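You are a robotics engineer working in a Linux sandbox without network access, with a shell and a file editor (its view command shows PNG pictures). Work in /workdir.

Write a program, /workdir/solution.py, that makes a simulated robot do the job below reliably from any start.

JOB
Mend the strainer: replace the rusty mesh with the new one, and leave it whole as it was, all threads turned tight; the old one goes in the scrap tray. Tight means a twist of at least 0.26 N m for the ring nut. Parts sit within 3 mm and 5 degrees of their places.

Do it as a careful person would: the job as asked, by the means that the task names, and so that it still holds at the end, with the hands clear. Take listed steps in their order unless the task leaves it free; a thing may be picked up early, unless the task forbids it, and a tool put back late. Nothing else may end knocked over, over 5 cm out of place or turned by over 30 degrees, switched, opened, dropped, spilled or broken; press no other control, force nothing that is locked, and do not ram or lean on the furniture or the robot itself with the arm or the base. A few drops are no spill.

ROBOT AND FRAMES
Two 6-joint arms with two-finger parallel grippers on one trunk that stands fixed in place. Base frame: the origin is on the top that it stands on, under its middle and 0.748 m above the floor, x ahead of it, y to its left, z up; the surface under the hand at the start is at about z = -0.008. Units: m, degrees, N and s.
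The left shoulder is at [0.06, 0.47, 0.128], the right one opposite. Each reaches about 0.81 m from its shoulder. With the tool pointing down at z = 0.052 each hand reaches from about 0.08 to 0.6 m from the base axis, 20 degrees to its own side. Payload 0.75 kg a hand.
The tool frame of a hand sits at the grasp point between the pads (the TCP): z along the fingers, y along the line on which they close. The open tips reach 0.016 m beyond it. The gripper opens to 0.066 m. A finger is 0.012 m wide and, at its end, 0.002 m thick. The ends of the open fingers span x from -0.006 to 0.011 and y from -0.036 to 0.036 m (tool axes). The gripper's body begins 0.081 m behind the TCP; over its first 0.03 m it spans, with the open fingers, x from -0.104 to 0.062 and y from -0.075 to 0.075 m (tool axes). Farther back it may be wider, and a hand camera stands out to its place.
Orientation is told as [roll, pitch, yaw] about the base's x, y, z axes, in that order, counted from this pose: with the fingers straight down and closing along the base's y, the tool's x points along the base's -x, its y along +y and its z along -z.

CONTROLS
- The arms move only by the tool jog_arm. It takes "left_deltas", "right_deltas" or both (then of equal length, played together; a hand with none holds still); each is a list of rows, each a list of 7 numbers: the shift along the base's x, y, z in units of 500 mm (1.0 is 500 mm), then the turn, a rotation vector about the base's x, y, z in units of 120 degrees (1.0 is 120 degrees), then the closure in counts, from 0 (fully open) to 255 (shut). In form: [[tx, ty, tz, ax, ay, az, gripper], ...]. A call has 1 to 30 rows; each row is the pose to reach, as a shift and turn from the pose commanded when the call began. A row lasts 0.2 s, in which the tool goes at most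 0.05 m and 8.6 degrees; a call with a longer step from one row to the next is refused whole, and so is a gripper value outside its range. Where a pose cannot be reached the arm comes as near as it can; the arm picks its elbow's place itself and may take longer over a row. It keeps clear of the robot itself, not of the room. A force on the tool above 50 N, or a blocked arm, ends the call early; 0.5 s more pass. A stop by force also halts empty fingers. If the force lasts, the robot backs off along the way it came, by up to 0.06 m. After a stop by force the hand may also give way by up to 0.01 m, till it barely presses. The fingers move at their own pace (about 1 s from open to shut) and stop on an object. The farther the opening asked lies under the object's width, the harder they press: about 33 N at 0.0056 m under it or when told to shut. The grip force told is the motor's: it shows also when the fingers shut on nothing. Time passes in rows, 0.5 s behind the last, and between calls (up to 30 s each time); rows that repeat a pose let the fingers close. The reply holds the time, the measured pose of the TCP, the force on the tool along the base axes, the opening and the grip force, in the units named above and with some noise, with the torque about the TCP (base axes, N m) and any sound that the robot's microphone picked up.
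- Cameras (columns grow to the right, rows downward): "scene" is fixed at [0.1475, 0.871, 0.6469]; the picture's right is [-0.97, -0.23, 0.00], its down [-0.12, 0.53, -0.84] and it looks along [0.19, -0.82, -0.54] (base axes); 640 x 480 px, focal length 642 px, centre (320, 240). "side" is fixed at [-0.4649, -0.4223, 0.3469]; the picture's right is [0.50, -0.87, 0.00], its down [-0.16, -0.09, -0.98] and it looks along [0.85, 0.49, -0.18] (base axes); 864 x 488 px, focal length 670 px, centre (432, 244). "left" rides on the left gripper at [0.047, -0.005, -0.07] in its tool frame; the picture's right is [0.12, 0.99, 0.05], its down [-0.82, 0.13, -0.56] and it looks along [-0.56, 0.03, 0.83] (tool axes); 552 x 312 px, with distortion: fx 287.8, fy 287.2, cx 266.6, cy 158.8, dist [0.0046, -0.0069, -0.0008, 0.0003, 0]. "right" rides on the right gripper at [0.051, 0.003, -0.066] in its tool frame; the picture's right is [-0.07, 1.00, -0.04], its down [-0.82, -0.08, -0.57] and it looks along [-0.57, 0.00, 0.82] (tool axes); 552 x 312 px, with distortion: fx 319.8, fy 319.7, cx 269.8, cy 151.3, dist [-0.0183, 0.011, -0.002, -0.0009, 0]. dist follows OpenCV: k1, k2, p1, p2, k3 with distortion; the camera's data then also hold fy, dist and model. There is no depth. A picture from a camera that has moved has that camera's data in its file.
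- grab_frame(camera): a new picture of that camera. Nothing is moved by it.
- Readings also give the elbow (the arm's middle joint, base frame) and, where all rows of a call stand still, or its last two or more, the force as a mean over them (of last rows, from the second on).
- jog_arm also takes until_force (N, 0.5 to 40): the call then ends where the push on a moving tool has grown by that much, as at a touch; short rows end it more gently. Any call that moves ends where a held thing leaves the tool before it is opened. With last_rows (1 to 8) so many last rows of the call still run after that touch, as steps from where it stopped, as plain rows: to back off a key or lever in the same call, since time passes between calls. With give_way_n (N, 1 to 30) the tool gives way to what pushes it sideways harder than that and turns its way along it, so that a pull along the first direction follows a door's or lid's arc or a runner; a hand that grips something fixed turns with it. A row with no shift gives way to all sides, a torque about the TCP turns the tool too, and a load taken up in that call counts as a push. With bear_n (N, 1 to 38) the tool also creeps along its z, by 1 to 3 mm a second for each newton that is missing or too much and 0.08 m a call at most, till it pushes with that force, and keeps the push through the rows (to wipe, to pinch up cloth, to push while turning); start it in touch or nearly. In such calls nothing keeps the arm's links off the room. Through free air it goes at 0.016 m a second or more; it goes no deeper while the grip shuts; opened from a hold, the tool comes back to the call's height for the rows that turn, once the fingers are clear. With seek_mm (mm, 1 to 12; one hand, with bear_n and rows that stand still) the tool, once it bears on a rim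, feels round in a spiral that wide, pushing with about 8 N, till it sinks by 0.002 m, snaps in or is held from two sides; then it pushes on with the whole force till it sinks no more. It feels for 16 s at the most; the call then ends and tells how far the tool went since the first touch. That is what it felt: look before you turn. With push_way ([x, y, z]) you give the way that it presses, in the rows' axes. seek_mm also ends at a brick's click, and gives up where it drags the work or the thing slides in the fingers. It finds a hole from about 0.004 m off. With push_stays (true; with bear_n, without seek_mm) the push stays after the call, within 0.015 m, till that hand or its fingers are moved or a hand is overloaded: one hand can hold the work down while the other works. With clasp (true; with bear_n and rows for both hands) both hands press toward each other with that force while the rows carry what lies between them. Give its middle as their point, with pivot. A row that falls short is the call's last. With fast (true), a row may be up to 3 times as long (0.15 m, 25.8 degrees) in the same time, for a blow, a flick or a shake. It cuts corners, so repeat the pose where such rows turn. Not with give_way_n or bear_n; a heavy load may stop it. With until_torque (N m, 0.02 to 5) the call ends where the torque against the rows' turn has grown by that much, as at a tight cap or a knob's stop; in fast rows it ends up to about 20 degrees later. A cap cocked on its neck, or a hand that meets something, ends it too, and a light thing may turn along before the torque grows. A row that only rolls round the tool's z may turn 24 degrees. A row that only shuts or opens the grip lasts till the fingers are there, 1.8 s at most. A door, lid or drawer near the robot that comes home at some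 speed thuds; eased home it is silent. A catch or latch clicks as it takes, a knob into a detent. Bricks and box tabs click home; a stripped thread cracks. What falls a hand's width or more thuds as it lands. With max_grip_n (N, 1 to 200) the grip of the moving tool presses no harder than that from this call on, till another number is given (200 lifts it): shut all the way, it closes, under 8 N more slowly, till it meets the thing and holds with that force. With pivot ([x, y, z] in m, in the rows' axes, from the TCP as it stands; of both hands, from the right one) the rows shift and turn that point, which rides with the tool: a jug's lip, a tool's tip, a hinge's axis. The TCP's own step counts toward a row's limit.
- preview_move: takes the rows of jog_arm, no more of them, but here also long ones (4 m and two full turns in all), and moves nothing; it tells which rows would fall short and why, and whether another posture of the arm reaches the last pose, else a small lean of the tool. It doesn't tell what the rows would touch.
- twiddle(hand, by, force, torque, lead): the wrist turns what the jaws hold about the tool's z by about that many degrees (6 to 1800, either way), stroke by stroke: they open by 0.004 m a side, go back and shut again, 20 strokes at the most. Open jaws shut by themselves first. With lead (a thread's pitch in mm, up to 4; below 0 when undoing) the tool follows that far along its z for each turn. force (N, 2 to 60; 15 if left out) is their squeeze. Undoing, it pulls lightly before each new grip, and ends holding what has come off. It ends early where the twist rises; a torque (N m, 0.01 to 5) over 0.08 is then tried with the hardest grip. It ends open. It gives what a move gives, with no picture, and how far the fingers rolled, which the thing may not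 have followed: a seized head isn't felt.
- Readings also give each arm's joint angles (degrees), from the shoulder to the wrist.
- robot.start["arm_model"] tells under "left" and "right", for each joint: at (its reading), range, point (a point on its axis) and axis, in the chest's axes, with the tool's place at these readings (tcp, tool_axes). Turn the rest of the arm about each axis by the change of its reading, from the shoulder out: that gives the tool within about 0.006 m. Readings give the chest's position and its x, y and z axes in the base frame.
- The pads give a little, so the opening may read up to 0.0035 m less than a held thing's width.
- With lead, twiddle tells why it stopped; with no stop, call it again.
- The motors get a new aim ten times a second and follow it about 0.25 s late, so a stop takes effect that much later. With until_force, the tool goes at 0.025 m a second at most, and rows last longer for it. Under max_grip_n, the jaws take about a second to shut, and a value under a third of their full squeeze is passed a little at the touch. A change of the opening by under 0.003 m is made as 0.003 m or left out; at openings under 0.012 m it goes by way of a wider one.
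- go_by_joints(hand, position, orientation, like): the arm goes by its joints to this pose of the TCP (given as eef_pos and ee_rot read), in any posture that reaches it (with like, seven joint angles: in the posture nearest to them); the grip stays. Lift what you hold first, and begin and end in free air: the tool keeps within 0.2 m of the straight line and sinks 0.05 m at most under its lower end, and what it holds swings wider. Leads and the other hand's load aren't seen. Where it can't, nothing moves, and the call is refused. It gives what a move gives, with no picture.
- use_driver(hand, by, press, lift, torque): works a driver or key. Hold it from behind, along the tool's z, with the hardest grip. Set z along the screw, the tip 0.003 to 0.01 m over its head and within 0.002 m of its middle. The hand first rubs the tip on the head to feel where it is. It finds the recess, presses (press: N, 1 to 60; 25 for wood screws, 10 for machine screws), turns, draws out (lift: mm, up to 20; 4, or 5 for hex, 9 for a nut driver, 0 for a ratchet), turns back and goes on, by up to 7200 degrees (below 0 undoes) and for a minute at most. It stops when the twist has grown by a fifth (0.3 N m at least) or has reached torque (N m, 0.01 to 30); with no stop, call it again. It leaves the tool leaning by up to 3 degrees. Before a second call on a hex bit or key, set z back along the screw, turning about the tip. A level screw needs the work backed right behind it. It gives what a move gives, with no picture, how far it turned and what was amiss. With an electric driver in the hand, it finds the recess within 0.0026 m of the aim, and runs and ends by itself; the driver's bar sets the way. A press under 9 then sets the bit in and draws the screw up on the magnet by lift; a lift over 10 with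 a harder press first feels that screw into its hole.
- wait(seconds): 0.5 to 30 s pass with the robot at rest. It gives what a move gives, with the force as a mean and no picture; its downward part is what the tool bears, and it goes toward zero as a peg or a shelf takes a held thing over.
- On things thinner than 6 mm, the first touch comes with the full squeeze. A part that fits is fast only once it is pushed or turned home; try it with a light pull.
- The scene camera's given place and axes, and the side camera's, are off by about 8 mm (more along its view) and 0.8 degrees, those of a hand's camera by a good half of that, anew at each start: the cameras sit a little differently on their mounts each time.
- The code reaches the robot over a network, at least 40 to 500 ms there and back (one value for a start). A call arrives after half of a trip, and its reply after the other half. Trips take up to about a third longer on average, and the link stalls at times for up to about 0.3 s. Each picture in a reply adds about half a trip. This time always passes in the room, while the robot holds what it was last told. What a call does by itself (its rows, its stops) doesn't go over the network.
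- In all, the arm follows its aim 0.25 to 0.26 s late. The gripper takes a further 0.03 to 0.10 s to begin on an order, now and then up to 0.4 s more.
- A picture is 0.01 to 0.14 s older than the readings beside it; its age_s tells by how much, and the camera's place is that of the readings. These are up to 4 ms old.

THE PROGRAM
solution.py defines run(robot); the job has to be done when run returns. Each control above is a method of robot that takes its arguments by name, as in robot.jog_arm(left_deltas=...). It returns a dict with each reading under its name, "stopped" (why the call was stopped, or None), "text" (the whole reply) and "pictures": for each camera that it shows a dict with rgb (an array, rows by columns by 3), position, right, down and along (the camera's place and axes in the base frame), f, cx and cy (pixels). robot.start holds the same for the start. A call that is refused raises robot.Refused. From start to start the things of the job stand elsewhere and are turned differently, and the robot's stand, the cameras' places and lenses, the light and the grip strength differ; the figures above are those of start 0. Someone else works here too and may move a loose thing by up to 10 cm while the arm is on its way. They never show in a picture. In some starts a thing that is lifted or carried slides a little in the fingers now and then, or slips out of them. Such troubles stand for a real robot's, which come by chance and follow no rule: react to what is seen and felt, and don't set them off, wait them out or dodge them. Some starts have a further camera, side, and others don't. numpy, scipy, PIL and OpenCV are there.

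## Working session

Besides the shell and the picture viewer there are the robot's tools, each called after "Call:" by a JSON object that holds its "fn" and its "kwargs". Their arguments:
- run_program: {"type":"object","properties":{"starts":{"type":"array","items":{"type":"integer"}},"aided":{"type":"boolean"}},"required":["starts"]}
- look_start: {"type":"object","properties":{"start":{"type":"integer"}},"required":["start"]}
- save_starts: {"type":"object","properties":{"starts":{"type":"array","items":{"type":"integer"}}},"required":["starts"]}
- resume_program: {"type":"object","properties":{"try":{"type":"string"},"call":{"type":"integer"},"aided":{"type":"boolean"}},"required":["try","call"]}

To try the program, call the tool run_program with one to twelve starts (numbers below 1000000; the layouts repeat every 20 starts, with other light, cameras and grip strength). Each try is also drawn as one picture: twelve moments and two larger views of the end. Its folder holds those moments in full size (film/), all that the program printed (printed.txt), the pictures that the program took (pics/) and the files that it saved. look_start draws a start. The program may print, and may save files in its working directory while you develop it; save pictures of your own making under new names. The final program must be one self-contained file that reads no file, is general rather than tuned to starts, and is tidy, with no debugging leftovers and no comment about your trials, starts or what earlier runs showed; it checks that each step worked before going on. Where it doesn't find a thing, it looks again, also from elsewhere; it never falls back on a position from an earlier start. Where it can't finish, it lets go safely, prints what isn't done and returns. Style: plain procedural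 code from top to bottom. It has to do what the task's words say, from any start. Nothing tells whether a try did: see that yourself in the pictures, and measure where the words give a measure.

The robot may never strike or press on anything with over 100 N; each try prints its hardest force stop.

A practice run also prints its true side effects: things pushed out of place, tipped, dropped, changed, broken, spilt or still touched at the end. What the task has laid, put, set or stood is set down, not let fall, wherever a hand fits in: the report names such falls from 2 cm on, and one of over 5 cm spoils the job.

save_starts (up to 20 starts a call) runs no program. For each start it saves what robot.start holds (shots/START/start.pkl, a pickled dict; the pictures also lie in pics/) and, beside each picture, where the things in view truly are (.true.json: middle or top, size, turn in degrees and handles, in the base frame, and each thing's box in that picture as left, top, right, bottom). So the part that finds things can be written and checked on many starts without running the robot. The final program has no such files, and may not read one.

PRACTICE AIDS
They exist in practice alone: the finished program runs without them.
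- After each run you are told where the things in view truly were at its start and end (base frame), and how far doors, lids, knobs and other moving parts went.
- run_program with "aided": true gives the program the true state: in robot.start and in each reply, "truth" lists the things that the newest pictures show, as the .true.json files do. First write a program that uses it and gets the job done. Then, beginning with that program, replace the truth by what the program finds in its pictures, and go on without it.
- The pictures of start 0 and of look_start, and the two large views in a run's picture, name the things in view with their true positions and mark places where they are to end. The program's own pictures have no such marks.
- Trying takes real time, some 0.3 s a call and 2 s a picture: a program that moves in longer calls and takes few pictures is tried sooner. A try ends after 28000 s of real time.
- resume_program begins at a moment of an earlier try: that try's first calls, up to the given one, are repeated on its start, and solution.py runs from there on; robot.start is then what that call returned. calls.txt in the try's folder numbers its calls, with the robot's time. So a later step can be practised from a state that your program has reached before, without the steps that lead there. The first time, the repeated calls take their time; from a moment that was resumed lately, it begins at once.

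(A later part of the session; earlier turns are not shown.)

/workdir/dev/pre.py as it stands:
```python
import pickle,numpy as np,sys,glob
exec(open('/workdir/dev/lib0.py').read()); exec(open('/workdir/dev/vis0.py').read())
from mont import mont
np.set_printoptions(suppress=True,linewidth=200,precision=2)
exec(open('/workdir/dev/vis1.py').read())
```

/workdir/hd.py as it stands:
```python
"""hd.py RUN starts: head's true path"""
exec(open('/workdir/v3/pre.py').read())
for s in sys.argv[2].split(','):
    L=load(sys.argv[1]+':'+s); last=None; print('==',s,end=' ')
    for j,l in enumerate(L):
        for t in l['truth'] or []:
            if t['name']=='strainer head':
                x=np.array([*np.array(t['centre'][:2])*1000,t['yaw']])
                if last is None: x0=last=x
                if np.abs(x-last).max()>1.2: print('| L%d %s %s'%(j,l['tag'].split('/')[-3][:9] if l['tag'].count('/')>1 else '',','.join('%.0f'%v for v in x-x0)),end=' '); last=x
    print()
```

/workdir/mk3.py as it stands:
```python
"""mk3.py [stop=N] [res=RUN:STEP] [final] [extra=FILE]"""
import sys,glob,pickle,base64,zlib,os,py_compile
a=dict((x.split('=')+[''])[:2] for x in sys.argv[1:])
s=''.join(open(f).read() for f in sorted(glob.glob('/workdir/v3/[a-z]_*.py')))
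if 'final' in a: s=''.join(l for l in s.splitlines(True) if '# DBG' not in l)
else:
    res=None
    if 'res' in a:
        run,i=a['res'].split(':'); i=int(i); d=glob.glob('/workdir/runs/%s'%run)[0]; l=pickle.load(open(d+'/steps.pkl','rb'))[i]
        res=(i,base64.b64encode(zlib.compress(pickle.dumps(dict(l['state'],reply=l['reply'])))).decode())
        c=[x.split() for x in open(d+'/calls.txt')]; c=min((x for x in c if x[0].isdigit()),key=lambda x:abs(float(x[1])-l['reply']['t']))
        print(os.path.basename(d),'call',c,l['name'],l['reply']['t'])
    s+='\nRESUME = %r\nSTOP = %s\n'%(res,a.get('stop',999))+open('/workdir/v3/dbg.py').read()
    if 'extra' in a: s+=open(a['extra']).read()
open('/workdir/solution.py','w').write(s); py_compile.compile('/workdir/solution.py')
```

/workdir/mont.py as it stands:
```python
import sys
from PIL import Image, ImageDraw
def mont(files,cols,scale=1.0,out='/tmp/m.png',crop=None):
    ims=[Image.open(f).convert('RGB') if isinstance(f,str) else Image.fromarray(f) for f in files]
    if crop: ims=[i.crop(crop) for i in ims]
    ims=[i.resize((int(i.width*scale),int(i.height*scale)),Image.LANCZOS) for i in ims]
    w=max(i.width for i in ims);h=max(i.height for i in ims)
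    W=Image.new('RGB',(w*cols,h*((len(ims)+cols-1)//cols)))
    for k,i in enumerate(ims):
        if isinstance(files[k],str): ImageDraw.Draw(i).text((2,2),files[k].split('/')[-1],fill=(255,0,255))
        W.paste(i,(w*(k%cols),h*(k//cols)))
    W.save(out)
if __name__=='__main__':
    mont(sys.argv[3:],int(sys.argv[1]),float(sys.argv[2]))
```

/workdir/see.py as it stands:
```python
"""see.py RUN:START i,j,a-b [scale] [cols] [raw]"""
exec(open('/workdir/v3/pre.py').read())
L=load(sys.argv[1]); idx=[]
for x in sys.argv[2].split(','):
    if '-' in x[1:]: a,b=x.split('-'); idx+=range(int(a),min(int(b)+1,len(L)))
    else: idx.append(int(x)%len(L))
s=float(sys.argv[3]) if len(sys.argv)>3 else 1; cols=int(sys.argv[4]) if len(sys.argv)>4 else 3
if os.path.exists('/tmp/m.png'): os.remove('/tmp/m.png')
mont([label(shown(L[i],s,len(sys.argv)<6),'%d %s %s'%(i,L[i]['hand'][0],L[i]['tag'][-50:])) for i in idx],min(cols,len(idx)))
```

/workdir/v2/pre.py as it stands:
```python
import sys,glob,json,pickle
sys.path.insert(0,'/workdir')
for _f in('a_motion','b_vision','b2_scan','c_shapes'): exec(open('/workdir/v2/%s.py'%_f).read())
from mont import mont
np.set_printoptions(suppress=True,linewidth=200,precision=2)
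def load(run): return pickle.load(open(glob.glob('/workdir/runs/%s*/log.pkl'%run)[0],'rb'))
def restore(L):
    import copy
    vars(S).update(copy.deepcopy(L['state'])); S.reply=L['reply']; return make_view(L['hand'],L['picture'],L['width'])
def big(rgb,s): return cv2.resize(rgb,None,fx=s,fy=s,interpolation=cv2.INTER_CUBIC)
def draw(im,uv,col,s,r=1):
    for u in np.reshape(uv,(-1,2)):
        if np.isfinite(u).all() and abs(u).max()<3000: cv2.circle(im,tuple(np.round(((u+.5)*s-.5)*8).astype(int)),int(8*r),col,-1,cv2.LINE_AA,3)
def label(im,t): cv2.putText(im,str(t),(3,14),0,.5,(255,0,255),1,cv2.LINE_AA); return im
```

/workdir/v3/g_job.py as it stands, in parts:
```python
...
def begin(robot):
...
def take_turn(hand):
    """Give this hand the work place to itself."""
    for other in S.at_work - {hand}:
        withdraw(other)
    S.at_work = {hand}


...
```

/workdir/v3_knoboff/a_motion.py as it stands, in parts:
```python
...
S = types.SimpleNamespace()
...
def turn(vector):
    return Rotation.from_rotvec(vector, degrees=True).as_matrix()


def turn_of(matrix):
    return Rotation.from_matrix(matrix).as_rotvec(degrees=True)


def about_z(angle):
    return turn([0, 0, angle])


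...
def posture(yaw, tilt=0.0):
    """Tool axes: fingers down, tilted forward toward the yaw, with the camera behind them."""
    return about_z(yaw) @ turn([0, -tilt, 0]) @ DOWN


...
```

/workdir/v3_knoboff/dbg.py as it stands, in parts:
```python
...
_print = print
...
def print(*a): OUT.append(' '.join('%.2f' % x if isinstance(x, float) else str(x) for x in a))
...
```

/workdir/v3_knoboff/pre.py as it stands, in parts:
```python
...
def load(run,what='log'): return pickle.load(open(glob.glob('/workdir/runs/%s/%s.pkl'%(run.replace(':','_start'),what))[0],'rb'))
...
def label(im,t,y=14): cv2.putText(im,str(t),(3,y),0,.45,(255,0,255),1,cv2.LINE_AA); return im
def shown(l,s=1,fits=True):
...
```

Call:
{"fn": "run_program", "kwargs": {"starts": [2,5,6,8,9,12], "aided": true}}

```text
start 2: the program ran to its end; ended at 636 s after 430 calls; force stops 0; side effects: wf bowl is still touched; picture: runs/027_start2/film.png
truly, at the start (base frame, m): new mesh middle [0.145, 0.042, 0.03], turned 1.0 degrees; swirl plug middle [0.199, -0.047, 0.106], turned -109.0 degrees; strainer bowl middle [0.199, -0.047, 0.1], turned -109.0 degrees; ring nut middle [0.199, -0.047, 0.059], turned -109.0 degrees; drain knob middle [0.199, -0.047, 0.143], turned -109.0 degrees; rusty mesh middle [0.199, -0.047, 0.076], turned -109.0 degrees; scrap top [0.24, -0.184, 0.006], turned 173.0 degrees; scrap tray middle [0.24, -0.184, 0.013], turned 173.0 degrees; strainer head middle [0.199, -0.047, 0.032], turned -109.0 degrees; strainer board middle [0.263, -0.032, -0.002], turned -100.0 degrees; teal t-shirt middle [0.516, -0.253, 0.026], its own corners (two of the hem, then the upper outer ends) [[0.595, -0.262, -0.004], [0.522, -0.258, -0.004], [0.484, -0.148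, -0.005], [0.556, -0.338, -0.005]], the middle of its top edge [0.437, -0.216, -0.001], 20% lying open; strainer leaflet middle [0.582, 0.11, 0.127], turned -103.0 degrees; folded teal t-shirt middle [0.43, -0.526, 0.029], turned 81.0 degrees; folded teal t-shirt middle [0.43, -0.52, 0.008], turned 79.0 degrees
truly, at the end (base frame, m): new mesh middle [0.196, -0.049, 0.076], turned -137.0 degrees; swirl plug middle [0.196, -0.049, 0.106], turned 180.0 degrees; strainer bowl middle [0.194, -0.056, 0.185], turned -89.0 degrees; ring nut middle [0.194, -0.056, 0.144], turned -47.0 degrees; drain knob middle [0.194, -0.056, 0.229], turned -84.0 degrees; rusty mesh middle [0.231, -0.186, 0.034], turned 146.0 degrees; scrap top [0.24, -0.185, 0.006], turned 173.0 degrees; strainer head middle [0.196, -0.049, 0.032], turned -105.0 degrees; strainer board middle [0.264, -0.032, -0.002], turned -100.0 degrees; scrap tray middle [0.24, -0.185, 0.013], turned 173.0 degrees; teal t-shirt middle [0.516, -0.253, 0.026], its own corners (two of the hem, then the upper outer ends) [[0.595, -0.262, -0.004], [0.522, -0.258, -0.004], [0.484, -0.148, -0.005], [0.556, -0.338, -0.005]], the middle of its top edge [0.437, -0.216, -0.001], 20% lying open; strainer leaflet middle [0.582, 0.11, 0.127], turned -103.0 degrees; sock airer foot middle [0.184, -0.018, -0.245], turned -55.0 degrees; sock peg middle [0.056, -0.173, -0.233], turned -100.0 degrees
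Trouble: the new mesh is nowhere to be seen.
Trouble: the strainer is not where it was.
Trouble: the strainer is not where it was.
Trouble: the strainer is not where it was.
END  line 1405, in fit_part
    seat(hand, name, result)
    ~~~~^^^^^^^^^^^^^^^^^^^^
  File "solution.py", line 1183, in seat
    come_over(hand, home + kind.draw, R)
    ~~~~~~~~~^^^^^^^^^^^^^^^^^^^^^^^^^^^
  File "solution.py", line 1145, in come_over
    sight_head(watch(hand), (5, 5, 4, 1, 1, 4 steps 9 t 635.6 L 97 M 330

start 5: the program ran to its end; ended at 649 s after 369 calls; force stops 0; side effects: none; picture: runs/027_start5/film.png
truly, at the start (base frame, m): new mesh middle [0.122, -0.185, 0.028], turned 155.0 degrees; swirl plug middle [0.2, 0.042, 0.105], turned -102.0 degrees; strainer bowl middle [0.2, 0.042, 0.098], turned -102.0 degrees; ring nut middle [0.2, 0.042, 0.057], turned -102.0 degrees; drain knob middle [0.2, 0.042, 0.142], turned -102.0 degrees; rusty mesh middle [0.2, 0.042, 0.074], turned -102.0 degrees; scrap top [0.28, -0.145, 0.005], turned 17.0 degrees; scrap tray middle [0.28, -0.145, 0.012], turned 17.0 degrees; strainer head middle [0.2, 0.042, 0.031], turned -102.0 degrees; strainer board middle [0.263, 0.028, -0.003], turned -102.0 degrees; teal t-shirt middle [0.506, -0.204, 0.025], its own corners (two of the hem, then the upper outer ends) [[0.585, -0.216, -0.006], [0.512, -0.209, -0.006], [0.479, -0.097, -0.006], [0.543, -0.291, -0.006]], the middle of its top edge [0.429, -0.163, -0.002], 20% lying open; strainer leaflet middle [0.584, 0.165, 0.125], turned -106.0 degrees; folded teal t-shirt middle [0.41, -0.473, 0.028], turned 78.0 degrees; folded teal t-shirt middle [0.409, -0.468, 0.007], turned 77.0 degrees; linen tray middle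 [0.41, -0.47, -0.001], turned 78.0 degrees
truly, at the end (base frame, m): new mesh middle [0.208, 0.043, 0.074], turned 72.0 degrees; swirl plug middle [0.209, 0.043, 0.105], turned -94.0 degrees; strainer bowl middle [0.334, 0.062, 0.048], turned -123.0 degrees; ring nut middle [0.335, 0.061, 0.01], turned -85.0 degrees; drain knob middle [0.334, 0.062, 0.092], turned -120.0 degrees; rusty mesh middle [0.267, -0.139, 0.032], turned 152.0 degrees; scrap top [0.28, -0.146, 0.005], turned 17.0 degrees; strainer board middle [0.264, 0.027, -0.003], turned -102.0 degrees; strainer head middle [0.208, 0.043, 0.031], turned -95.0 degrees; scrap tray middle [0.28, -0.146, 0.012], turned 17.0 degrees; strainer leaflet middle [0.584, 0.165, 0.125], turned -106.0 degrees; teal t-shirt middle [0.506, -0.204, 0.025], its own corners (two of the hem, then the upper outer ends) [[0.585, -0.216, -0.006], [0.512, -0.209, -0.006], [0.479, -0.097, -0.006], [0.543, -0.291, -0.006]], the middle of its top edge [0.429, -0.163, -0.002], 20% lying open; folded teal t-shirt middle [0.41, -0.473, 0.028], turned 78.0 degrees; folded teal t-shirt middle [0.409, -0.468, 0.007], turned 77.0 degrees; linen tray middle [0.41, -0.47, -0.001], turned 78.0 degrees
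END                               ~~~~~~~~^^^^^^^^^^^^^^^^^^^^^^^
  File "solution.py", line 542, in sides_of
    offsets = pixels - (pixels.min(0) + pixels.max(0)) / 2
                        ~~~~~~~~~~^^^

start 6: the program ran to its end; ended at 644 s after 551 calls; force stops 0; side effects: none; picture: runs/027_start6/film.png
truly, at the start (base frame, m): new mesh middle [0.178, -0.024, 0.031], turned -104.0 degrees; swirl plug middle [0.236, 0.073, 0.107], turned -76.0 degrees; strainer bowl middle [0.236, 0.073, 0.101], turned -76.0 degrees; ring nut middle [0.236, 0.073, 0.06], turned -76.0 degrees; drain knob middle [0.236, 0.073, 0.145], turned -76.0 degrees; rusty mesh middle [0.236, 0.073, 0.077], turned -76.0 degrees; scrap top [0.267, -0.151, 0.007], turned 50.0 degrees; scrap tray middle [0.267, -0.151, 0.014], turned 50.0 degrees; strainer head middle [0.236, 0.073, 0.033], turned -76.0 degrees; strainer board middle [0.292, 0.062, -0.001], turned -90.0 degrees; strainer leaflet middle [0.592, 0.289, 0.128], turned -93.0 degrees; teal t-shirt middle [0.58, -0.11, 0.027], its own corners (two of the hem, then the upper outer ends) [[0.659, -0.105, -0.003], [0.587, -0.114, -0.003], [0.53, -0.012, -0.004], [0.636, -0.186, -0.004]], the middle of its top edge [0.496, -0.088, 0.0], 20% lying open
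truly, at the end (base frame, m): new mesh middle [0.231, 0.07, 0.077], turned -118.0 degrees; swirl plug middle [0.232, 0.069, 0.107], turned -81.0 degrees; strainer bowl middle [0.232, 0.07, 0.101], turned -40.0 degrees; ring nut middle [0.231, 0.07, 0.06], turned -40.0 degrees; drain knob middle [0.232, 0.07, 0.145], turned -34.0 degrees; rusty mesh middle [0.273, -0.143, 0.035], turned 153.0 degrees; scrap top [0.268, -0.151, 0.007], turned 50.0 degrees; scrap tray middle [0.268, -0.151, 0.014], turned 50.0 degrees; strainer head middle [0.231, 0.07, 0.033], turned -81.0 degrees; strainer board middle [0.292, 0.061, -0.001], turned -90.0 degrees; folded teal t-shirt middle [0.546, -0.394, 0.03], turned 91.0 degrees; folded teal t-shirt middle [0.544, -0.389, 0.009], turned 90.0 degrees; strainer leaflet middle [0.592, 0.289, 0.128], turned -93.0 degrees; linen tray middle [0.546, -0.391, 0.001], turned 90.0 degrees
 steps 10 t 643.8 L 94 M 457

start 8: the program ran to its end; ended at 935 s after 628 calls; force stops 0; side effects: none; picture: runs/027_start8/film.png
truly, at the start (base frame, m): new mesh middle [0.106, -0.172, 0.03], turned 66.0 degrees; swirl plug middle [0.171, -0.037, 0.107], turned -83.0 degrees; strainer bowl middle [0.171, -0.037, 0.1], turned -83.0 degrees; ring nut middle [0.171, -0.037, 0.059], turned -83.0 degrees; drain knob middle [0.171, -0.037, 0.144], turned -83.0 degrees; rusty mesh middle [0.171, -0.037, 0.076], turned -83.0 degrees; scrap top [0.24, -0.212, 0.007], turned -80.0 degrees; scrap tray middle [0.24, -0.212, 0.014], turned -80.0 degrees; strainer leaflet middle [0.511, 0.221, 0.127], turned -88.0 degrees; teal t-shirt middle [0.541, -0.16, 0.027], its own corners (two of the hem, then the upper outer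 ends) [[0.619, -0.147, -0.004], [0.548, -0.163, -0.004], [0.481, -0.068, -0.004], [0.604, -0.231, -0.004]], the middle of its top edge [0.455, -0.147, 0.0], 20% lying open; folded teal t-shirt middle [0.536, -0.446, 0.03], turned 97.0 degrees; strainer head middle [0.171, -0.037, 0.033], turned -83.0 degrees; folded teal t-shirt middle [0.534, -0.441, 0.009], turned 96.0 degrees; linen tray middle [0.536, -0.443, 0.001], turned 96.0 degrees; strainer board middle [0.236, -0.02, -0.001], turned -84.0 degrees
truly, at the end (base frame, m): new mesh middle [0.167, -0.045, 0.076], turned -25.0 degrees; swirl plug middle [0.168, -0.045, 0.107], turned -80.0 degrees; strainer bowl middle [0.167, -0.045, 0.1], turned -73.0 degrees; ring nut middle [0.168, -0.045, 0.059], turned -130.0 degrees; drain knob middle [0.167, -0.045, 0.144], turned -72.0 degrees; rusty mesh middle [0.235, -0.204, 0.034], turned 149.0 degrees; scrap top [0.24, -0.212, 0.007], turned -80.0 degrees; scrap tray middle [0.24, -0.212, 0.014], turned -80.0 degrees; strainer leaflet middle [0.511, 0.221, 0.127], turned -88.0 degrees; strainer head middle [0.168, -0.045, 0.033], turned -104.0 degrees; strainer board middle [0.236, -0.02, -0.001], turned -84.0 degrees; folded teal t-shirt middle [0.536, -0.446, 0.03], turned 97.0 degrees; folded teal t-shirt middle [0.534, -0.441, 0.009], turned 96.0 degrees; linen tray middle [0.536, -0.443, 0.001], turned 96.0 degrees; teal t-shirt middle [0.541, -0.16, 0.027], its own corners (two of the hem, then the upper outer ends) [[0.619, -0.147, -0.004], [0.548, -0.163, -0.004], [0.481, -0.068, -0.004], [0.604, -0.231, -0.004]], the middle of its top edge [0.455, -0.147, 0.0], 20% lying open
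 steps 10 t 934.9 L 101 M 527

start 9: the program ran to its end; ended at 547 s after 399 calls; force stops 0; side effects: wf swirl is still touched; picture: runs/027_start9/film.png
truly, at the start (base frame, m): new mesh middle [0.042, -0.104, 0.01], turned 78.0 degrees; swirl plug middle [0.21, 0.035, 0.11], turned -97.0 degrees; strainer bowl middle [0.21, 0.035, 0.103], turned -97.0 degrees; ring nut middle [0.21, 0.035, 0.062], turned -97.0 degrees; drain knob middle [0.21, 0.035, 0.147], turned -97.0 degrees; rusty mesh middle [0.21, 0.035, 0.079], turned -97.0 degrees; scrap top [0.235, -0.152, 0.01], turned 161.0 degrees; strainer head middle [0.21, 0.035, 0.036], turned -97.0 degrees; scrap tray middle [0.235, -0.152, 0.017], turned 161.0 degrees; strainer board middle [0.265, 0.021, 0.002], turned -103.0 degrees; teal t-shirt middle [0.505, -0.213, 0.03], its own corners (two of the hem, then the upper outer ends) [[0.583, -0.227, -0.001], [0.511, -0.218, -0.001], [0.479, -0.106, -0.001], [0.541, -0.301, -0.001]], the middle of its top edge [0.428, -0.172, 0.003], 20% lying open; strainer leaflet middle [0.582, 0.117, 0.13], turned -99.0 degrees; folded teal t-shirt middle [0.405, -0.482, 0.033], turned 78.0 degrees; folded teal t-shirt middle [0.405, -0.476, 0.012], turned 76.0 degrees; linen tray middle [0.406, -0.479, 0.004], turned 77.0 degrees
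truly, at the end (base frame, m): new mesh middle [0.042, -0.104, 0.01], turned 78.0 degrees; swirl plug middle [0.211, 0.335, 0.23], turned -131.0 degrees; strainer bowl middle [0.332, 0.057, 0.053], turned -93.0 degrees; ring nut middle [0.333, 0.056, 0.015], turned -43.0 degrees; drain knob middle [0.332, 0.057, 0.097], turned -89.0 degrees; rusty mesh middle [0.221, -0.152, 0.037], turned 150.0 degrees; scrap top [0.236, -0.152, 0.01], turned 161.0 degrees; strainer head middle [0.211, 0.034, 0.036], turned -95.0 degrees; strainer board middle [0.265, 0.021, 0.002], turned -103.0 degrees; scrap tray middle [0.236, -0.152, 0.017], turned 161.0 degrees
Trouble: the fingers missed the new mesh.
Trouble: the new mesh is nowhere to be seen.
Trouble: the new mesh is nowhere to be seen.
END .shape] + kind.hold + kind.draw) * UP))
    ~~~~^^^^^^^^^^^^^^^^^^^^^^^^^^^^^^^^^^^^^^^^^^^^^^^^^^^^^^^^^^^^^^^^^^^^^^^^^^^^^^^^^^^^^^^^^^^^^
  File "solution.py", line 1052, in take
    fit = find_part(hand, name)
  File "solution.py", line 873, in find_part
    fit = search(hand, near, PARTS[n steps 7 t 547.1 L 85 M 301

start 12: the program ran to its end; ended at 740 s after 464 calls; force stops 0; side effects: wf mesh is still touched; wf swirl is still touched; picture: runs/027_start12/film.png
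truly, at the start (base frame, m): new mesh middle [0.007, -0.101, 0.009], turned 77.0 degrees; swirl plug middle [0.158, 0.03, 0.109], turned -101.0 degrees; strainer bowl middle [0.158, 0.03, 0.103], turned -101.0 degrees; ring nut middle [0.158, 0.03, 0.062], turned -101.0 degrees; drain knob middle [0.158, 0.03, 0.146], turned -101.0 degrees; rusty mesh middle [0.158, 0.03, 0.079], turned -101.0 degrees; scrap top [0.233, -0.163, 0.009], turned 79.0 degrees; scrap tray middle [0.233, -0.163, 0.016], turned 79.0 degrees; strainer head middle [0.158, 0.03, 0.035], turned -101.0 degrees; strainer board middle [0.222, 0.017, 0.001], turned -101.0 degrees; teal t-shirt middle [0.471, -0.208, 0.029], its own corners (two of the hem, then the upper outer ends) [[0.549, -0.218, -0.001], [0.477, -0.213, -0.002], [0.441, -0.102, -0.002], [0.51, -0.294, -0.002]], the middle of its top edge [0.392, -0.169, 0.002], 20% lying open; strainer leaflet middle [0.553, 0.122, 0.13], turned -101.0 degrees; folded teal t-shirt middle [0.381, -0.48, 0.032], turned 80.0 degrees; folded teal t-shirt middle [0.381, -0.474, 0.011], turned 78.0 degrees; linen tray middle [0.382, -0.477, 0.003], turned 79.0 degrees
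truly, at the end (base frame, m): new mesh middle [-0.161, -0.305, 0.314], turned -175.0 degrees; swirl plug middle [0.209, 0.333, 0.229], turned -133.0 degrees; strainer bowl middle [0.284, 0.031, 0.053], turned -80.0 degrees; ring nut middle [0.283, 0.03, 0.015], turned -80.0 degrees; drain knob middle [0.284, 0.031, 0.096], turned -70.0 degrees; rusty mesh middle [0.232, -0.16, 0.037], turned 154.0 degrees; scrap top [0.233, -0.163, 0.009], turned 79.0 degrees; strainer head middle [0.159, 0.035, 0.035], turned -99.0 degrees; strainer board middle [0.222, 0.017, 0.001], turned -101.0 degrees; strainer leaflet middle [0.553, 0.122, 0.13], turned -101.0 degrees
Trouble: the fingers missed the old mesh.
Trouble: the new mesh is not where it was.
Trouble: row 1 steps farther than a row can; nothing moved.
Trouble: the strainer is nowhere to be seen.
END 
  File "solution.py", line 1405, in fit_part
    seat(hand, name, result)
    ~~~~^^^^^^^^^^^^^^^^^^^^
  File "solution.py", line 1181, in seat
    find_head(hand)
    ~~~~~~~~~^^^^^^
  File "solution.py", line 949, in find_head
    search(hand, near + 60 * UP, 180, detect, "strainer")
    ~~~~ steps 7 t 739.2 L 94 M 353
```

```bash
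cd /workdir && grep -h -E '^(seat|gauge|tight)' runs/027_start{2,5,6,8}/out.txt | tr '\n' ';'; echo; python3 hd.py 027 2,5,6,8,9,12; grep -E '^(#|Tro)' runs/027_start2/out.txt | tail -8; python3 see.py 027:2 50,51,52,91-96 0.62 3
```

```text
seat new mesh [-0.5  0.6 48.9] 2.86;gauge new mesh 0.40 1.39 0.72;seat plug [ 0.1 -1.4 93.5] 0.50;gauge plug 0.35 -0.38 0.76;seat new mesh [-0.2 -0.3 49. ] 2.99;gauge new mesh 0.41 0.85 0.32;seat plug [-0.3 -0.5 97.2] 4.20;gauge plug 0.35 -0.10 2.14;seat new mesh [ 0.5  1.5 59. ] 13.00;seat new mesh [ 0.4  0.3 49.3] 3.33;gauge new mesh 0.41 1.15 0.56;seat plug [ 0.5 -0.4 93.9] 0.93;gauge plug 0.36 0.22 2.57;seat bowl [ 0.1 -0.1 49.6] -0.38;gauge bowl 0.43 -0.20 0.51;tight 0.54 0.07 1.70 46.80;seat new mesh [-0.4  0.1 48.6] 2.57;gauge new mesh 0.42 1.56 0.59;seat plug [-0.2 -0.3 95.2] 2.23;gauge plug 0.34 1.58 0.94;seat bowl [ 0.6  0.8 49.7] -0.32;gauge bowl 0.43 -0.50 1.47;tight 0.52 0.07 1.60 46.80;
== 2 | L34 unscrew -2,2,2 | L40 unscrew -3,0,4 | L83 fit_part -3,-2,4 
== 5 | L21 unscrew 7,2,6 
== 6 | L14 unscrew 2,-3,1 | L16 unscrew 2,-5,3 | L86 screw 0,-5,1 | L90 screw -2,-5,-2 | L92 screw -5,-3,-5 
== 8 | L19 unscrew -2,-1,0 | L23 unscrew -3,-3,-1 | L26 open_up -3,-6,1 | L89 screw -4,-7,-1 | L91 screw -3,-8,-3 | L99 screw -4,-8,-9 
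== 9 | L24 unscrew 0,-2,1 | L26 unscrew 1,0,2 
== 12 | L18 unscrew 1,4,2 
#4 pull_apart t 406.10 L 57 M 197
#5 scrap t 442.60 L 65 M 210
#6 fit_part right new mesh t 466.50 L 67 M 225
#7 fit_part left plug t 516.60 L 79 M 257
#8 fit_part right bowl t 573.50 L 84 M 304
Trouble: the strainer is not where it was.
Trouble: the strainer is not where it was.
Trouble: the strainer is not where it was.
```

View /tmp/m.png

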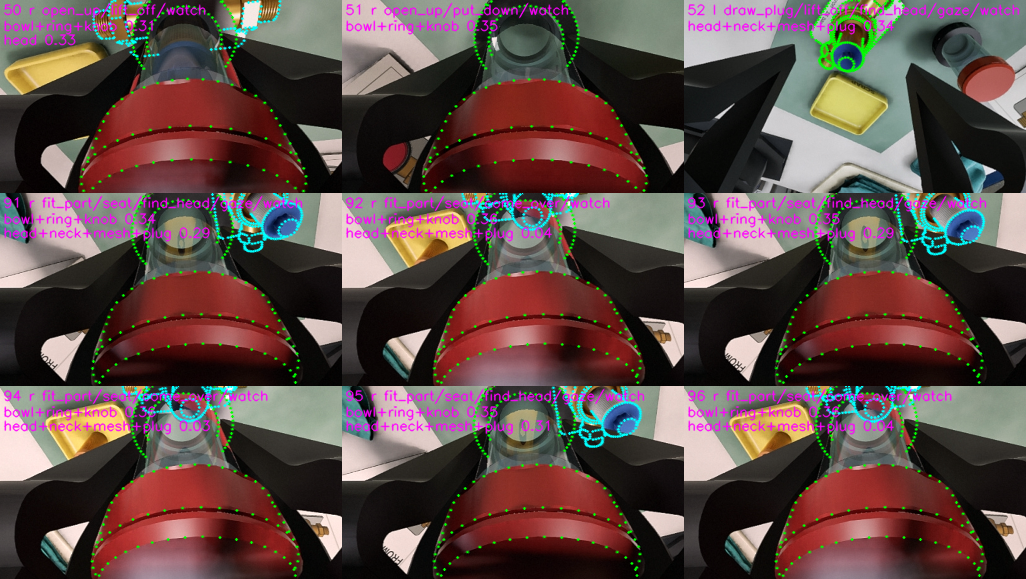

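```bash
cd /workdir && python3 see.py 027:2 4-9 0.62 3; cp /tmp/m.png /tmp/m1.png; grep -E '^(#|Tro)' runs/027_start9/out.txt runs/027_start12/out.txt -h; python3 - <<'EOF'
exec(open('/workdir/v3/pre.py').read())
ims=[]
for r in ('027:9','027:12'):
    L=load(r); idx=[i for i,l in enumerate(L) if l['tag'].endswith('stand_up/watch') or 'stand_up/put' in l['tag']]; print(idx,[L[i]['move'] for i in idx])
    ims+=[label(shown(L[i],.7),'%s %d'%(r,i)) for i in [idx[0]-5]+idx]
mont(ims,4)
EOF
```

```text
#0 survey right t 0.00 L 0 M 0
#1 survey left t 62.00 L 11 M 12
#2 open_up left t 70.40 L 13 M 15
#3 draw_plug t 285.60 L 39 M 154
#4 pull_apart t 315.20 L 44 M 173
#5 scrap t 355.20 L 52 M 189
#6 fit_part right new mesh t 380.20 L 54 M 204
Trouble: the fingers missed the new mesh.
Trouble: the new mesh is nowhere to be seen.
Trouble: the new mesh is nowhere to be seen.
#0 survey right t 0.00 L 0 M 0
#1 survey left t 25.50 L 5 M 7
#2 open_up left t 34.50 L 7 M 10
#3 draw_plug t 281.40 L 32 M 162
#4 pull_apart t 310.20 L 37 M 179
Trouble: the fingers missed the old mesh.
#5 scrap t 420.30 L 51 M 231
#6 fit_part right new mesh t 449.30 L 53 M 248
Trouble: the new mesh is not where it was.
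Trouble: row 1 steps farther than a row can; nothing moved.
Trouble: the strainer is nowhere to be seen.
[59, 60, 61, 62] [215, 222, 229, 236]
[58, 59, 67, 68, 69, 70, 71, 72] [259, 266, 281, 288, 295, 302, 327, 329]
```

View /tmp/m1.png

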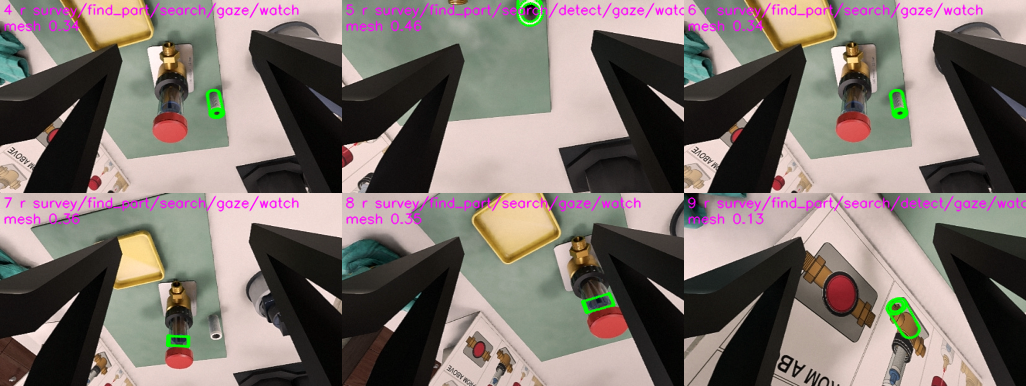

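View /tmp/m.png

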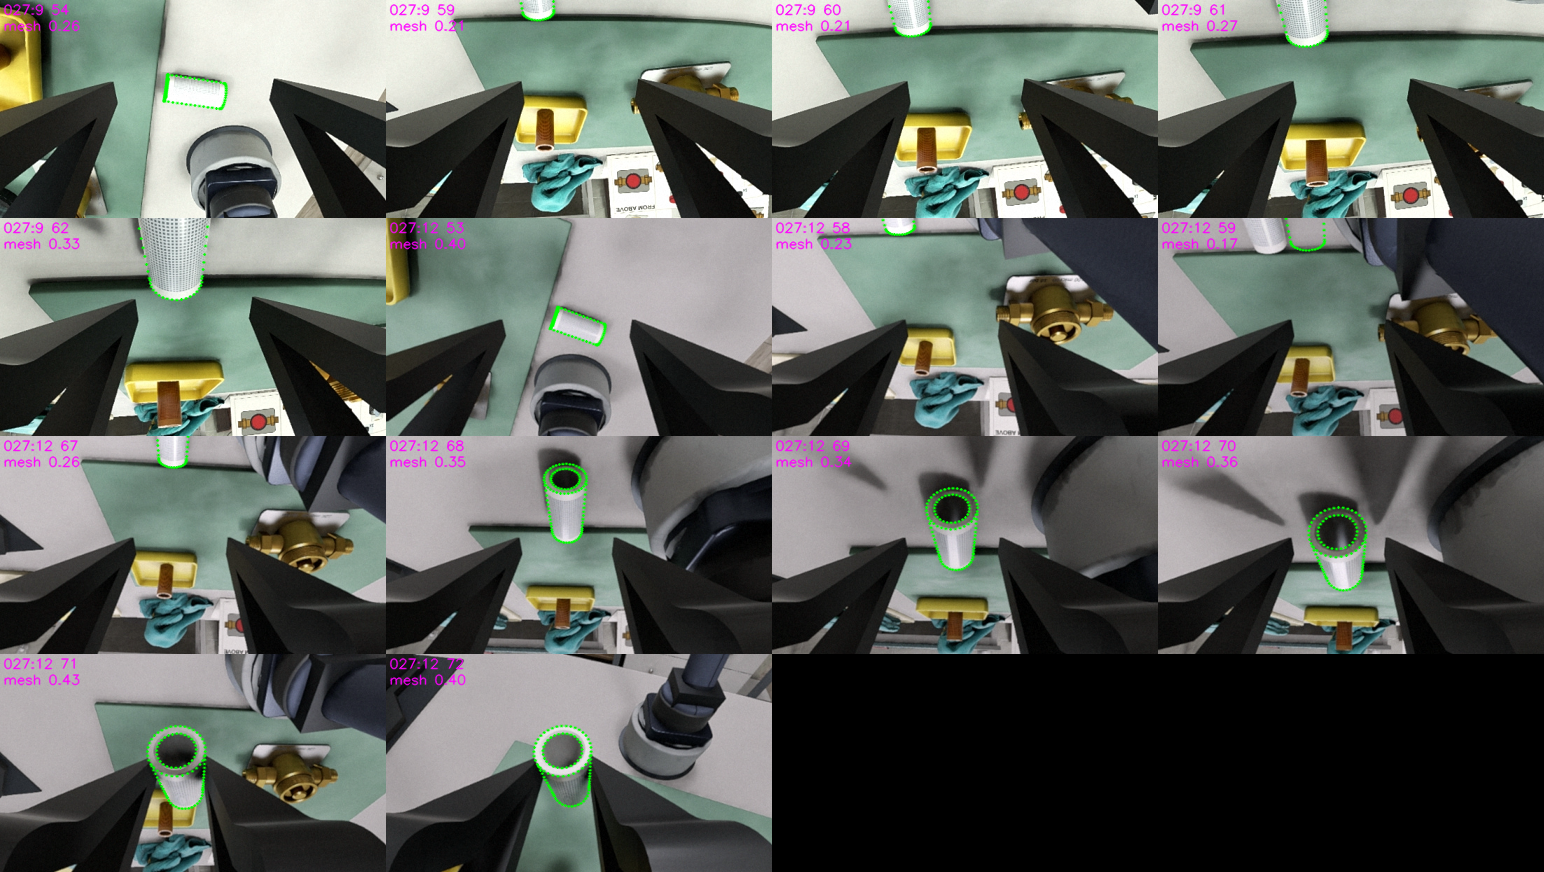

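```bash
cd /workdir && python3 - <<'EOF'
exec(open('/workdir/v3/pre.py').read())
M=load('027:12','moves')
for i in list(range(281,304))+list(range(322,338)):
    m=M[i]; print(i,m['by'][-22:],m['p'],'q',m['q1'].round(0),'l',m['l1'],'F',np.round(m['F']),m['w'],m['heard'] or '',m['stopped'] or '')
L=load('027:12'); print([t for l in L for t in l['truth'] if 'leaflet' in t['name']][0])
EOF
grep apart runs/027_start12/out.txt; python3 tr.py 027:12 179 215 rusty | cut -c1-220
```

```text
281 /stand_up/settle/glide [   4.9 -103.6   81.7] q [109.  15. 102. -20.  75. 124.] l [  7.2  11.1 -10.4  -2.5  10.   12.6] F [ 0. -2. -1.] 47.800000000000004  
282 /stand_up/settle/glide [   0.  -105.5   77.7] q [110.  16. 102. -21.  76. 126.] l [  5.9  10.2 -10.4  -1.5   9.5  10.4] F [ 2. -3. -0.] 47.800000000000004  
283 /stand_up/settle/glide [  -4.4 -102.9   74.3] q [111.  17. 101. -22.  77. 127.] l [ 5.2  8.6 -9.  -1.2  8.5  8.9] F [ 2. -3. -1.] 47.800000000000004  
284 /stand_up/settle/glide [  -9.  -103.8   73.2] q [112.  18. 100. -22.  78. 128.] l [ 4.4  7.9 -8.3 -1.2  7.5  7.8] F [ 1. -3.  0.] 47.800000000000004  
285 /stand_up/settle/glide [ -13.1 -102.4   71. ] q [113.  19.  99. -22.  79. 129.] l [ 3.7  6.7 -7.3 -0.8  6.5  6.7] F [ 1. -2. -0.] 47.800000000000004  
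286 /stand_up/settle/glide [ -14.3 -102.2   69.7] q [113.  20.  99. -22.  79. 130.] l [ 3.4  6.1 -6.8 -0.6  6.   5.7] F [ 2. -4. -1.] 47.800000000000004  
287 /stand_up/settle/glide [ -18.1 -102.9   67.8] q [114.  21.  98. -22.  80. 131.] l [ 2.7  5.3 -6.1 -0.5  5.1  5. ] F [ 1. -3.  0.] 47.800000000000004  
288 /stand_up/settle/glide [  -5.7 -106.    45. ] q [112.  22. 101. -23.  76. 133.] l [ 2.5  4.6 -5.4 -0.3  4.9  4.4] F [ 1. -2.  1.] 47.800000000000004  
289 /stand_up/settle/glide [  -6.8 -107.2   43.1] q [112.  22. 101. -23.  76. 133.] l [ 2.2  4.  -5.1 -0.1  4.3  4. ] F [ 1. -4.  1.] 47.800000000000004  
290 /stand_up/settle/glide [  -9.5 -106.3   43.8] q [113.  23. 101. -23.  77. 134.] l [ 1.8  3.7 -4.5 -0.2  3.8  3.1] F [ 2. -3.  0.] 47.800000000000004  
291 /stand_up/settle/glide [ -10.5 -105.7   41.8] q [113.  23. 100. -24.  77. 134.] l [ 1.6  3.2 -4.2  0.   3.5  2.8] F [ 0. -4. -0.] 47.800000000000004  
292 /stand_up/settle/glide [ -11.5 -105.5   41.2] q [113.  24. 100. -24.  78. 135.] l [ 1.5  2.6 -3.6  0.   2.9  2.5] F [ 2. -3. -0.] 47.800000000000004  
293 /stand_up/settle/glide [ -12.4 -105.9   40.7] q [113.  24. 100. -23.  78. 135.] l [ 1.3  2.6 -3.6 -0.   2.8  2.3] F [ 2. -2.  0.] 47.800000000000004  
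294 /stand_up/settle/glide [ -13.  -105.7   39.8] q [113.  24.  99. -23.  78. 135.] l [ 1.3  2.  -3.1 -0.1  2.3  2.1] F [ 2. -3.  0.] 47.800000000000004  
295 /stand_up/settle/glide [  -7.4 -104.    33.2] q [113.  24. 100. -24.  76. 135.] l [ 1.   2.7 -2.  -0.3  1.3  2.6] F [-0.  1.  1.] 47.800000000000004  
296 /stand_up/settle/glide [  -6.3 -106.1   31. ] q [113.  24. 101. -24.  75. 135.] l [ 1.   2.7 -2.6 -0.2  1.9  2.5] F [ 1. -1.  1.] 47.800000000000004  
297 /stand_up/settle/glide [  -6.  -108.1   28.2] q [113.  25. 101. -24.  76. 136.] l [ 0.9  2.2 -2.6 -0.2  1.6  2. ] F [ 2. -4.  1.] 47.800000000000004  
298 /stand_up/settle/glide [  -7.2 -108.9   27.5] q [113.  25. 101. -24.  76. 136.] l [ 0.6  1.9 -2.4 -0.2  1.2  1.5] F [ 1. -3.  0.] 47.800000000000004  
299 /stand_up/settle/creep [  -8.2 -107.7   24.5] q [113.  26. 100. -24.  76. 136.] l [ 0.9  2.9 -3.2 -0.2  1.9  2.5] F [ 2. -4.  0.] 47.800000000000004  
300 /stand_up/settle/creep [  -8.3 -107.6   24.5] q [113.  26. 100. -24.  76. 136.] l [ 1.3  4.1 -4.2 -0.3  2.7  3.8] F [ 2. -3.  0.] 47.800000000000004  
301 /stand_up/settle/creep [  -9.3 -107.9   23.7] q [113.  26. 100. -24.  76. 137.] l [ 1.6  5.2 -5.2 -0.4  3.5  4.2] F [ 1. -2.  1.] 47.800000000000004  
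302 ke/stand_up/feel/creep [  -9.2 -107.9   23.7] q [113.  26. 100. -24.  76. 137.] l [ 1.8  6.1 -6.2 -0.5  4.3  4.5] F [ 1. -2.  1.] 47.800000000000004  
303 ke/stand_up/feel/creep [  -9.2 -107.9   23.7] q [113.  26. 100. -24.  76. 137.] l [ 2.   7.1 -7.1 -0.5  5.1  4.8] F [ 2. -2.  1.] 47.800000000000004  
322 ke/stand_up/feel/creep [  -9.3 -107.8   23.8] q [113.  26. 100. -24.  77. 137.] l [  5.8  25.1 -24.8  -1.3  19.9  10.6] F [ 2. -3.  0.] 47.800000000000004  
323 ke/stand_up/feel/creep [  -9.3 -107.8   23.8] q [113.  26. 100. -24.  77. 137.] l [  6.   26.1 -25.7  -1.3  20.6  10.9] F [ 1. -3.  1.] 47.800000000000004  
324 ke/stand_up/feel/creep [  -9.3 -107.8   23.8] q [113.  26. 100. -24.  77. 137.] l [  6.2  27.  -26.6  -1.4  21.4  11.2] F [ 2. -2.  0.] 47.800000000000004  
325 nd_up/seize/grip/nudge [  -9.3 -107.8   23.8] q [113.  26. 100. -24.  77. 137.] l [  6.2  27.  -26.6  -1.4  21.4  11.2] F [ 2. -3.  1.] 23.3  
326 rt/take/stand_up/glide [   2.5 -111.3  151.1] q [106.   3. 102. -13.  77. 116.] l [ 10.7  20.  -12.3  -8.8  11.6  20.3] F [ 1. -1. -2.] 23.3  
327 /put_down/travel/glide [ 159.5 -107.6  214.8] q [ 52.  23.  84.  54. 115.  47.] l [  9.6  -1.7   4.3 -13.5 -13.7   3.2] F [-2. -3. -1.] 23.3  
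328 /put_down/travel/glide [ 155.7 -108.9  142.8] q [ 52.  28.  91.  49. 107.  38.] l [  9.1  -0.4   3.3  -9.5 -14.    5.9] F [1. 1. 2.] 23.3  
329 tand_up/put_down/glide [ 153.4 -107.1  115.6] q [ 53.  30.  92.  48. 104.  35.] l [  8.2  -0.4   2.9  -7.9 -12.8   6.1] F [-0. -0.  2.] 23.3  
330 up/put_down/feel/creep [ 153.4 -107.1  115.6] q [ 53.  30.  92.  48. 104.  35.] l [  7.2  -0.4   2.6  -7.  -11.3   5.4] F [-0. -0.  2.] 23.3  
331 recover/glide [ 182.1 -115.5  170. ] q [ 48.  30.  88.  56. 116.  34.] l [  5.6  -2.9   3.3  -7.9 -10.9   1.9] F [-2. -1. -1.] 23.3  
332 head/gaze/travel/glide [ 211.3 -118.   208.3] q [ 45.  33.  79.  62. 125.  34.] l [ 23.9  -8.  -18.7 -58.3 -32.3 -44.1] F [-4. -3.  1.] 23.3  
333 arch/gaze/travel/glide [ 215.6 -176.   246.2] q [ 33.  22. 115.  89. 125.  59.] l [ 31.9  -0.2 -62.6 -85.1 -21.8 -72.6] F [-3. -2.  0.] 23.3  
334 head/gaze/travel/glide [ 177.2 -168.2  245.5] q [ 40.  12. 146. 119. 116.  80.] l [  37.7   26.  -108.4  244.9  -11.6  -87.8] F [-2. -2.  1.] 23.3  
335 arch/gaze/travel/glide [159. -93. 237.] q [ 74. -20. 148. 175.  35. 118.] l [   0.5   52.8 -111.   190.    76.6 -127.9] F [ 0.  0. -4.] 23.3  
336 arch/gaze/travel/glide [ 84.6 -51.6 223.5] q [ 76. -10. 143. 148.  45. 159.] l [  -1.5   45.2 -107.  -143.6   65.6  191.4] F [ 1.  0. -4.] 23.3  
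337 arch/gaze/travel/glide [ 62.1 -97.5 243. ] q [ 75.  24. 138. 145. 125. 113.] l [  -2.1    9.9 -100.6  219.5  -15.9 -125. ] F [-1. -2.  2.] 23.3  
{'name': 'strainer leaflet', 'centre': [0.553, 0.122, 0.13], 'size': [0.42, 0.193, 0.265], 'yaw': -101.0, 'tilt': 0, 'foot_top_z': [-0.003, 0.262]}
#4 pull_apart t 310.20 L 37 M 179
apart -25 -0.02 [ 0.2  2.8 28.3]
apart -8 0.00 [-2.5  0.7  3.5]
apart 5 0.02 [ 1.7  4.2 -6.6]
apart 15 0.03 [  9.6   0.3 -14.8]
apart -25 0.33 [ 1.7 -1.3 25.4]
apart -8 0.31 [ 0.5 -0.1  7.1]
apart 5 0.35 [ 1.  -1.  -3.7]
apart 15 0.37 [  0.4  -1.8 -13.7]

179 r pull_apart/grip/nudge 50.7,-358.3,237.7 y43 F 1,2,1 w66.0   
180 l pull_apart/travel/glide 72.8,117.1,212.8 y-0 F 2,-4,2 w13.4 foot 72.4,116.4,186.4  
181 r pull_apart/travel/glide 61.9,-226.8,207.4 y0 F -1,-2,-2 w66.0   
182 l pull_apart/glide 32.4,20.6,212.3 y-53 F -0,0,3 w13.4 foot 31.8,-5.9,212.7  
183 r pull_apart/glide 18.9,-122.2,208.4 y-37 F -1,0,2 w66.0   
  L37 plug 0.32 d4.3,-7.6,-1.4 a2.3,57.0; T:mesh 188,6 z205 y41 t91
  L38 mesh 0.31 d-1.7,9.4,2.2 a0.6,57.0; T:mesh 188,6 z205 y40 t91
184 r pull_apart/settle/glide -37.2,-64.8,202.5 y-3 F 0,-2,-0 w66.0   
  L39 mesh -0.02 d-0.0,2.6,2.0 a1.8,57.0; T:mesh 188,7 z205 y40 t91
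185 r pull_apart/settle/glide -37.2,-44.1,203.8 y7 F -0,-2,1 w66.0   
  L40 mesh 0.00 d2.7,-4.3,-0.3 a7.5,56.5; T:mesh 188,7 z205 y40 t91
186 r pull_apart/settle/glide -32.1,-36.9,204.7 y-181 F -1,-3,1 w66.0   
187 r pull_apart/settle/creep -32.2,-36.6,204.7 y-181 F -1,-3,1 w66.0    | -30.7,-36.7,203.7/1  | -30.6,-36.8,203.7/2  | -30.1,-36.6,204.7/2  | -29.2,-36.7,203.2/-0  | -29.1,-36.7,203.0/0 
  L41 mesh 0.02 d3.1,-2.4,2.6 a7.3,56.3; T:mesh 188,7 z205 y39 t91
193 r pull_apart/settle/glide -3.2,-29.1,214.7 y-180 F -1,-3,1 w66.0   
194 r pull_apart/settle/glide -5.9,-29.1,215.4 y-179 F 1,4,-2 w66.0   
195 r pull_apart/settle/glide -8.1,-29.2,214.1 y-177 F 1,3,-1 w66.0   
196 r pull_apart/settle/glide -11.7,-31.0,213.8 y-175 F 0,3,-2 w66.0   
197 r pull_apart/settle/glide -13.5,-29.0,210.4 y-178 F 1,0,0 w66.0   
198 r pull_apart/settle/glide -15.7,-30.9,212.2 y-179 F 2,3,-2 w66.0   
199 r pull_apart/settle/glide -19.2,-29.6,206.5 y-179 F 0,-0,1 w66.0   
  L42 mesh 0.03 d2.1,-0.8,-1.4 a9.7,55.4; T:mesh 188,7 z205 y38 t91
200 r seize/grip/nudge -19.0,-29.6,204.8 y-181 F 0,-1,1 w0.0   
201 r pull_apart/glide 73.8,-228.8,206.6 y-0 F -2,-3,-1 w0.0   
202 l pull_apart/glide 72.2,116.6,210.3 y-0 F -1,4,-2 w13.4 foot 71.4,116.9,183.7  
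203 l recover/glide 72.3,116.7,210.3 y-0 F -1,3,-2 w13.4 foot 71.5,117.0,183.7  
204 r recover/grip/nudge 74.0,-228.9,206.6 y-0 F -2,-2,-2 w66.0   
205 r recover/glide 83.4,-230.4,204.7 y-1 F -4,-3,-2 w66.0   
206 r pull_apart/grip/nudge 83.4,-230.4,204.7 y-1 F -2,-2,-2 w66.0   
207 l pull_apart/travel/glide 71.6,116.2,209.9 y-0 F -2,3,-2 w13.4 foot 70.7,116.5,183.4  
208 r pull_apart/travel/glide 71.3,-230.0,210.2 y-0 F 3,2,0 w66.0   
209 l pull_apart/glide 32.7,21.8,211.7 y-145 F 0,-0,2 w13.4 foot 31.8,-4.8,211.4  
210 r pull_apart/glide 25.5,-124.4,206.4 y-6 F 0,-1,2 w66.0   
  L43 plug 0.32 d4.2,-7.8,-0.6 a2.6,56.9; T:mesh 188,8 z205 y48 t91
  L44 mesh 0.27 d-0.7,-1.3,-0.9 a3.5,56.9; T:mesh 188,8 z205 y48 t91
211 r pull_apart/settle/glide 52.7,-82.4,220.5 y-18 F -0,-2,0 w66.0   
212 r pull_apart/settle/glide 52.9,-82.1,224.9 y89 F 3,2,-2 w66.0   
213 r pull_apart/settle/creep 47.4,-81.8,221.6 y-81 F 2,3,-2 w66.0   
  L45 mesh 0.33 d-1.9,-0.8,-2.8 a4.0,56.9; T:mesh 188,8 z205 y48 t91
214 r pull_apart/settle/glide 51.7,-66.1,217.8 y-3 F -1,-3,0 w66.0   
```

```bash
cd /workdir && python3 - <<'EOF'
exec(open('/workdir/v3/pre.py').read())
L=load('027:12')
for i in (66,67,70,72,73):
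    r=L[i]['reply']; print(i,[k for k in r if not k.startswith(('left','right','chest'))],[x for x in r['text'].split('\n') if not x.startswith(('left_','right_','chest','t:'))])
import collections
C=collections.Counter()
for d in glob.glob('runs/02[67]_*'):
    for l in pickle.load(open(d+'/log.pkl','rb')):
        if 'short' in l['reply']['text']: C[d[5:],l['tag'][-40:]]+=1
print(C)
EOF
cat > xp/prev.py <<'EOF'

def _run(robot):
    begin(robot); take_turn('right'); hand='right'
    p0,R0=S.aim[hand]
    def pv(p,R):
        rows=[[*((q-p0)/500).tolist(),*(turn_of(R@R0.T)/120).tolist(),70] for q in (np.array([100,-200,200.]),p-60*R[:,2],p)]
        return robot.preview_move(right_deltas=rows)
    first=0
    for mid,ax in (([7,-101,14],-13),([2,-92,14],-9),([42,-104,14],-12)):
      for flip in (0,180):
        o=[]
        for rl in (0,10,20,30):
            way=about_z(ax+flip)[:,0]; R=turn(about_z(ax)[:,0]*rl)@posture(ax+flip,35)
            r=pv(np.array(mid)-17*way,R)
            if first in (0,5): _print({k:v for k,v in r.items() if k!='pictures'})
            first+=1; o.append(r['text'][:110].replace('\n',' '))
        _print(mid,flip,o)
EOF
python3 mk3.py extra=xp/prev.py
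```

```text
66 ['stopped', 'text', 't'] ["right joints allow a turn about the tool's z of: [20.0, -320.0]"]
67 ['stopped', 'text', 't'] ["right joints allow a turn about the tool's z of: [50.0, 0.0]"]
70 ['stopped', 'text', 't'] ["right hand out of reach, approached as far as the arm can: row 1 (row 1: the arm would meet the robot's body; short by 0.004 m and 1.0 degrees)", "right joints allow a turn about the tool's z of: [30.0, 0.0]"]
72 ['stopped', 'text', 't'] ["right joints allow a turn about the tool's z of: [130.0, -210.0]"]
73 ['stopped', 'text', 't'] ['right hand out of reach, approached as far as the arm can: row 4 (row 4: joint 5 at its end (1 is at the shoulder); short by 0.008 m and 6.0 degrees)', "right joints allow a turn about the tool's z of: [140.0, -200.0]"]
Counter({('027_start12', 'it_part/seat/find_head/search/gaze/watch'): 12, ('027_start9', 'it_part/take/find_part/search/gaze/watch'): 11, ('027_start9', 'fit_part/take/stand_up/watch'): 3, ('027_start12', 'fit_part/take/stand_up/watch'): 2, ('027_start12', 'fit_part/seat/find_head/gaze/watch'): 2, ('027_start12', 'pull_apart/watch'): 1})
```

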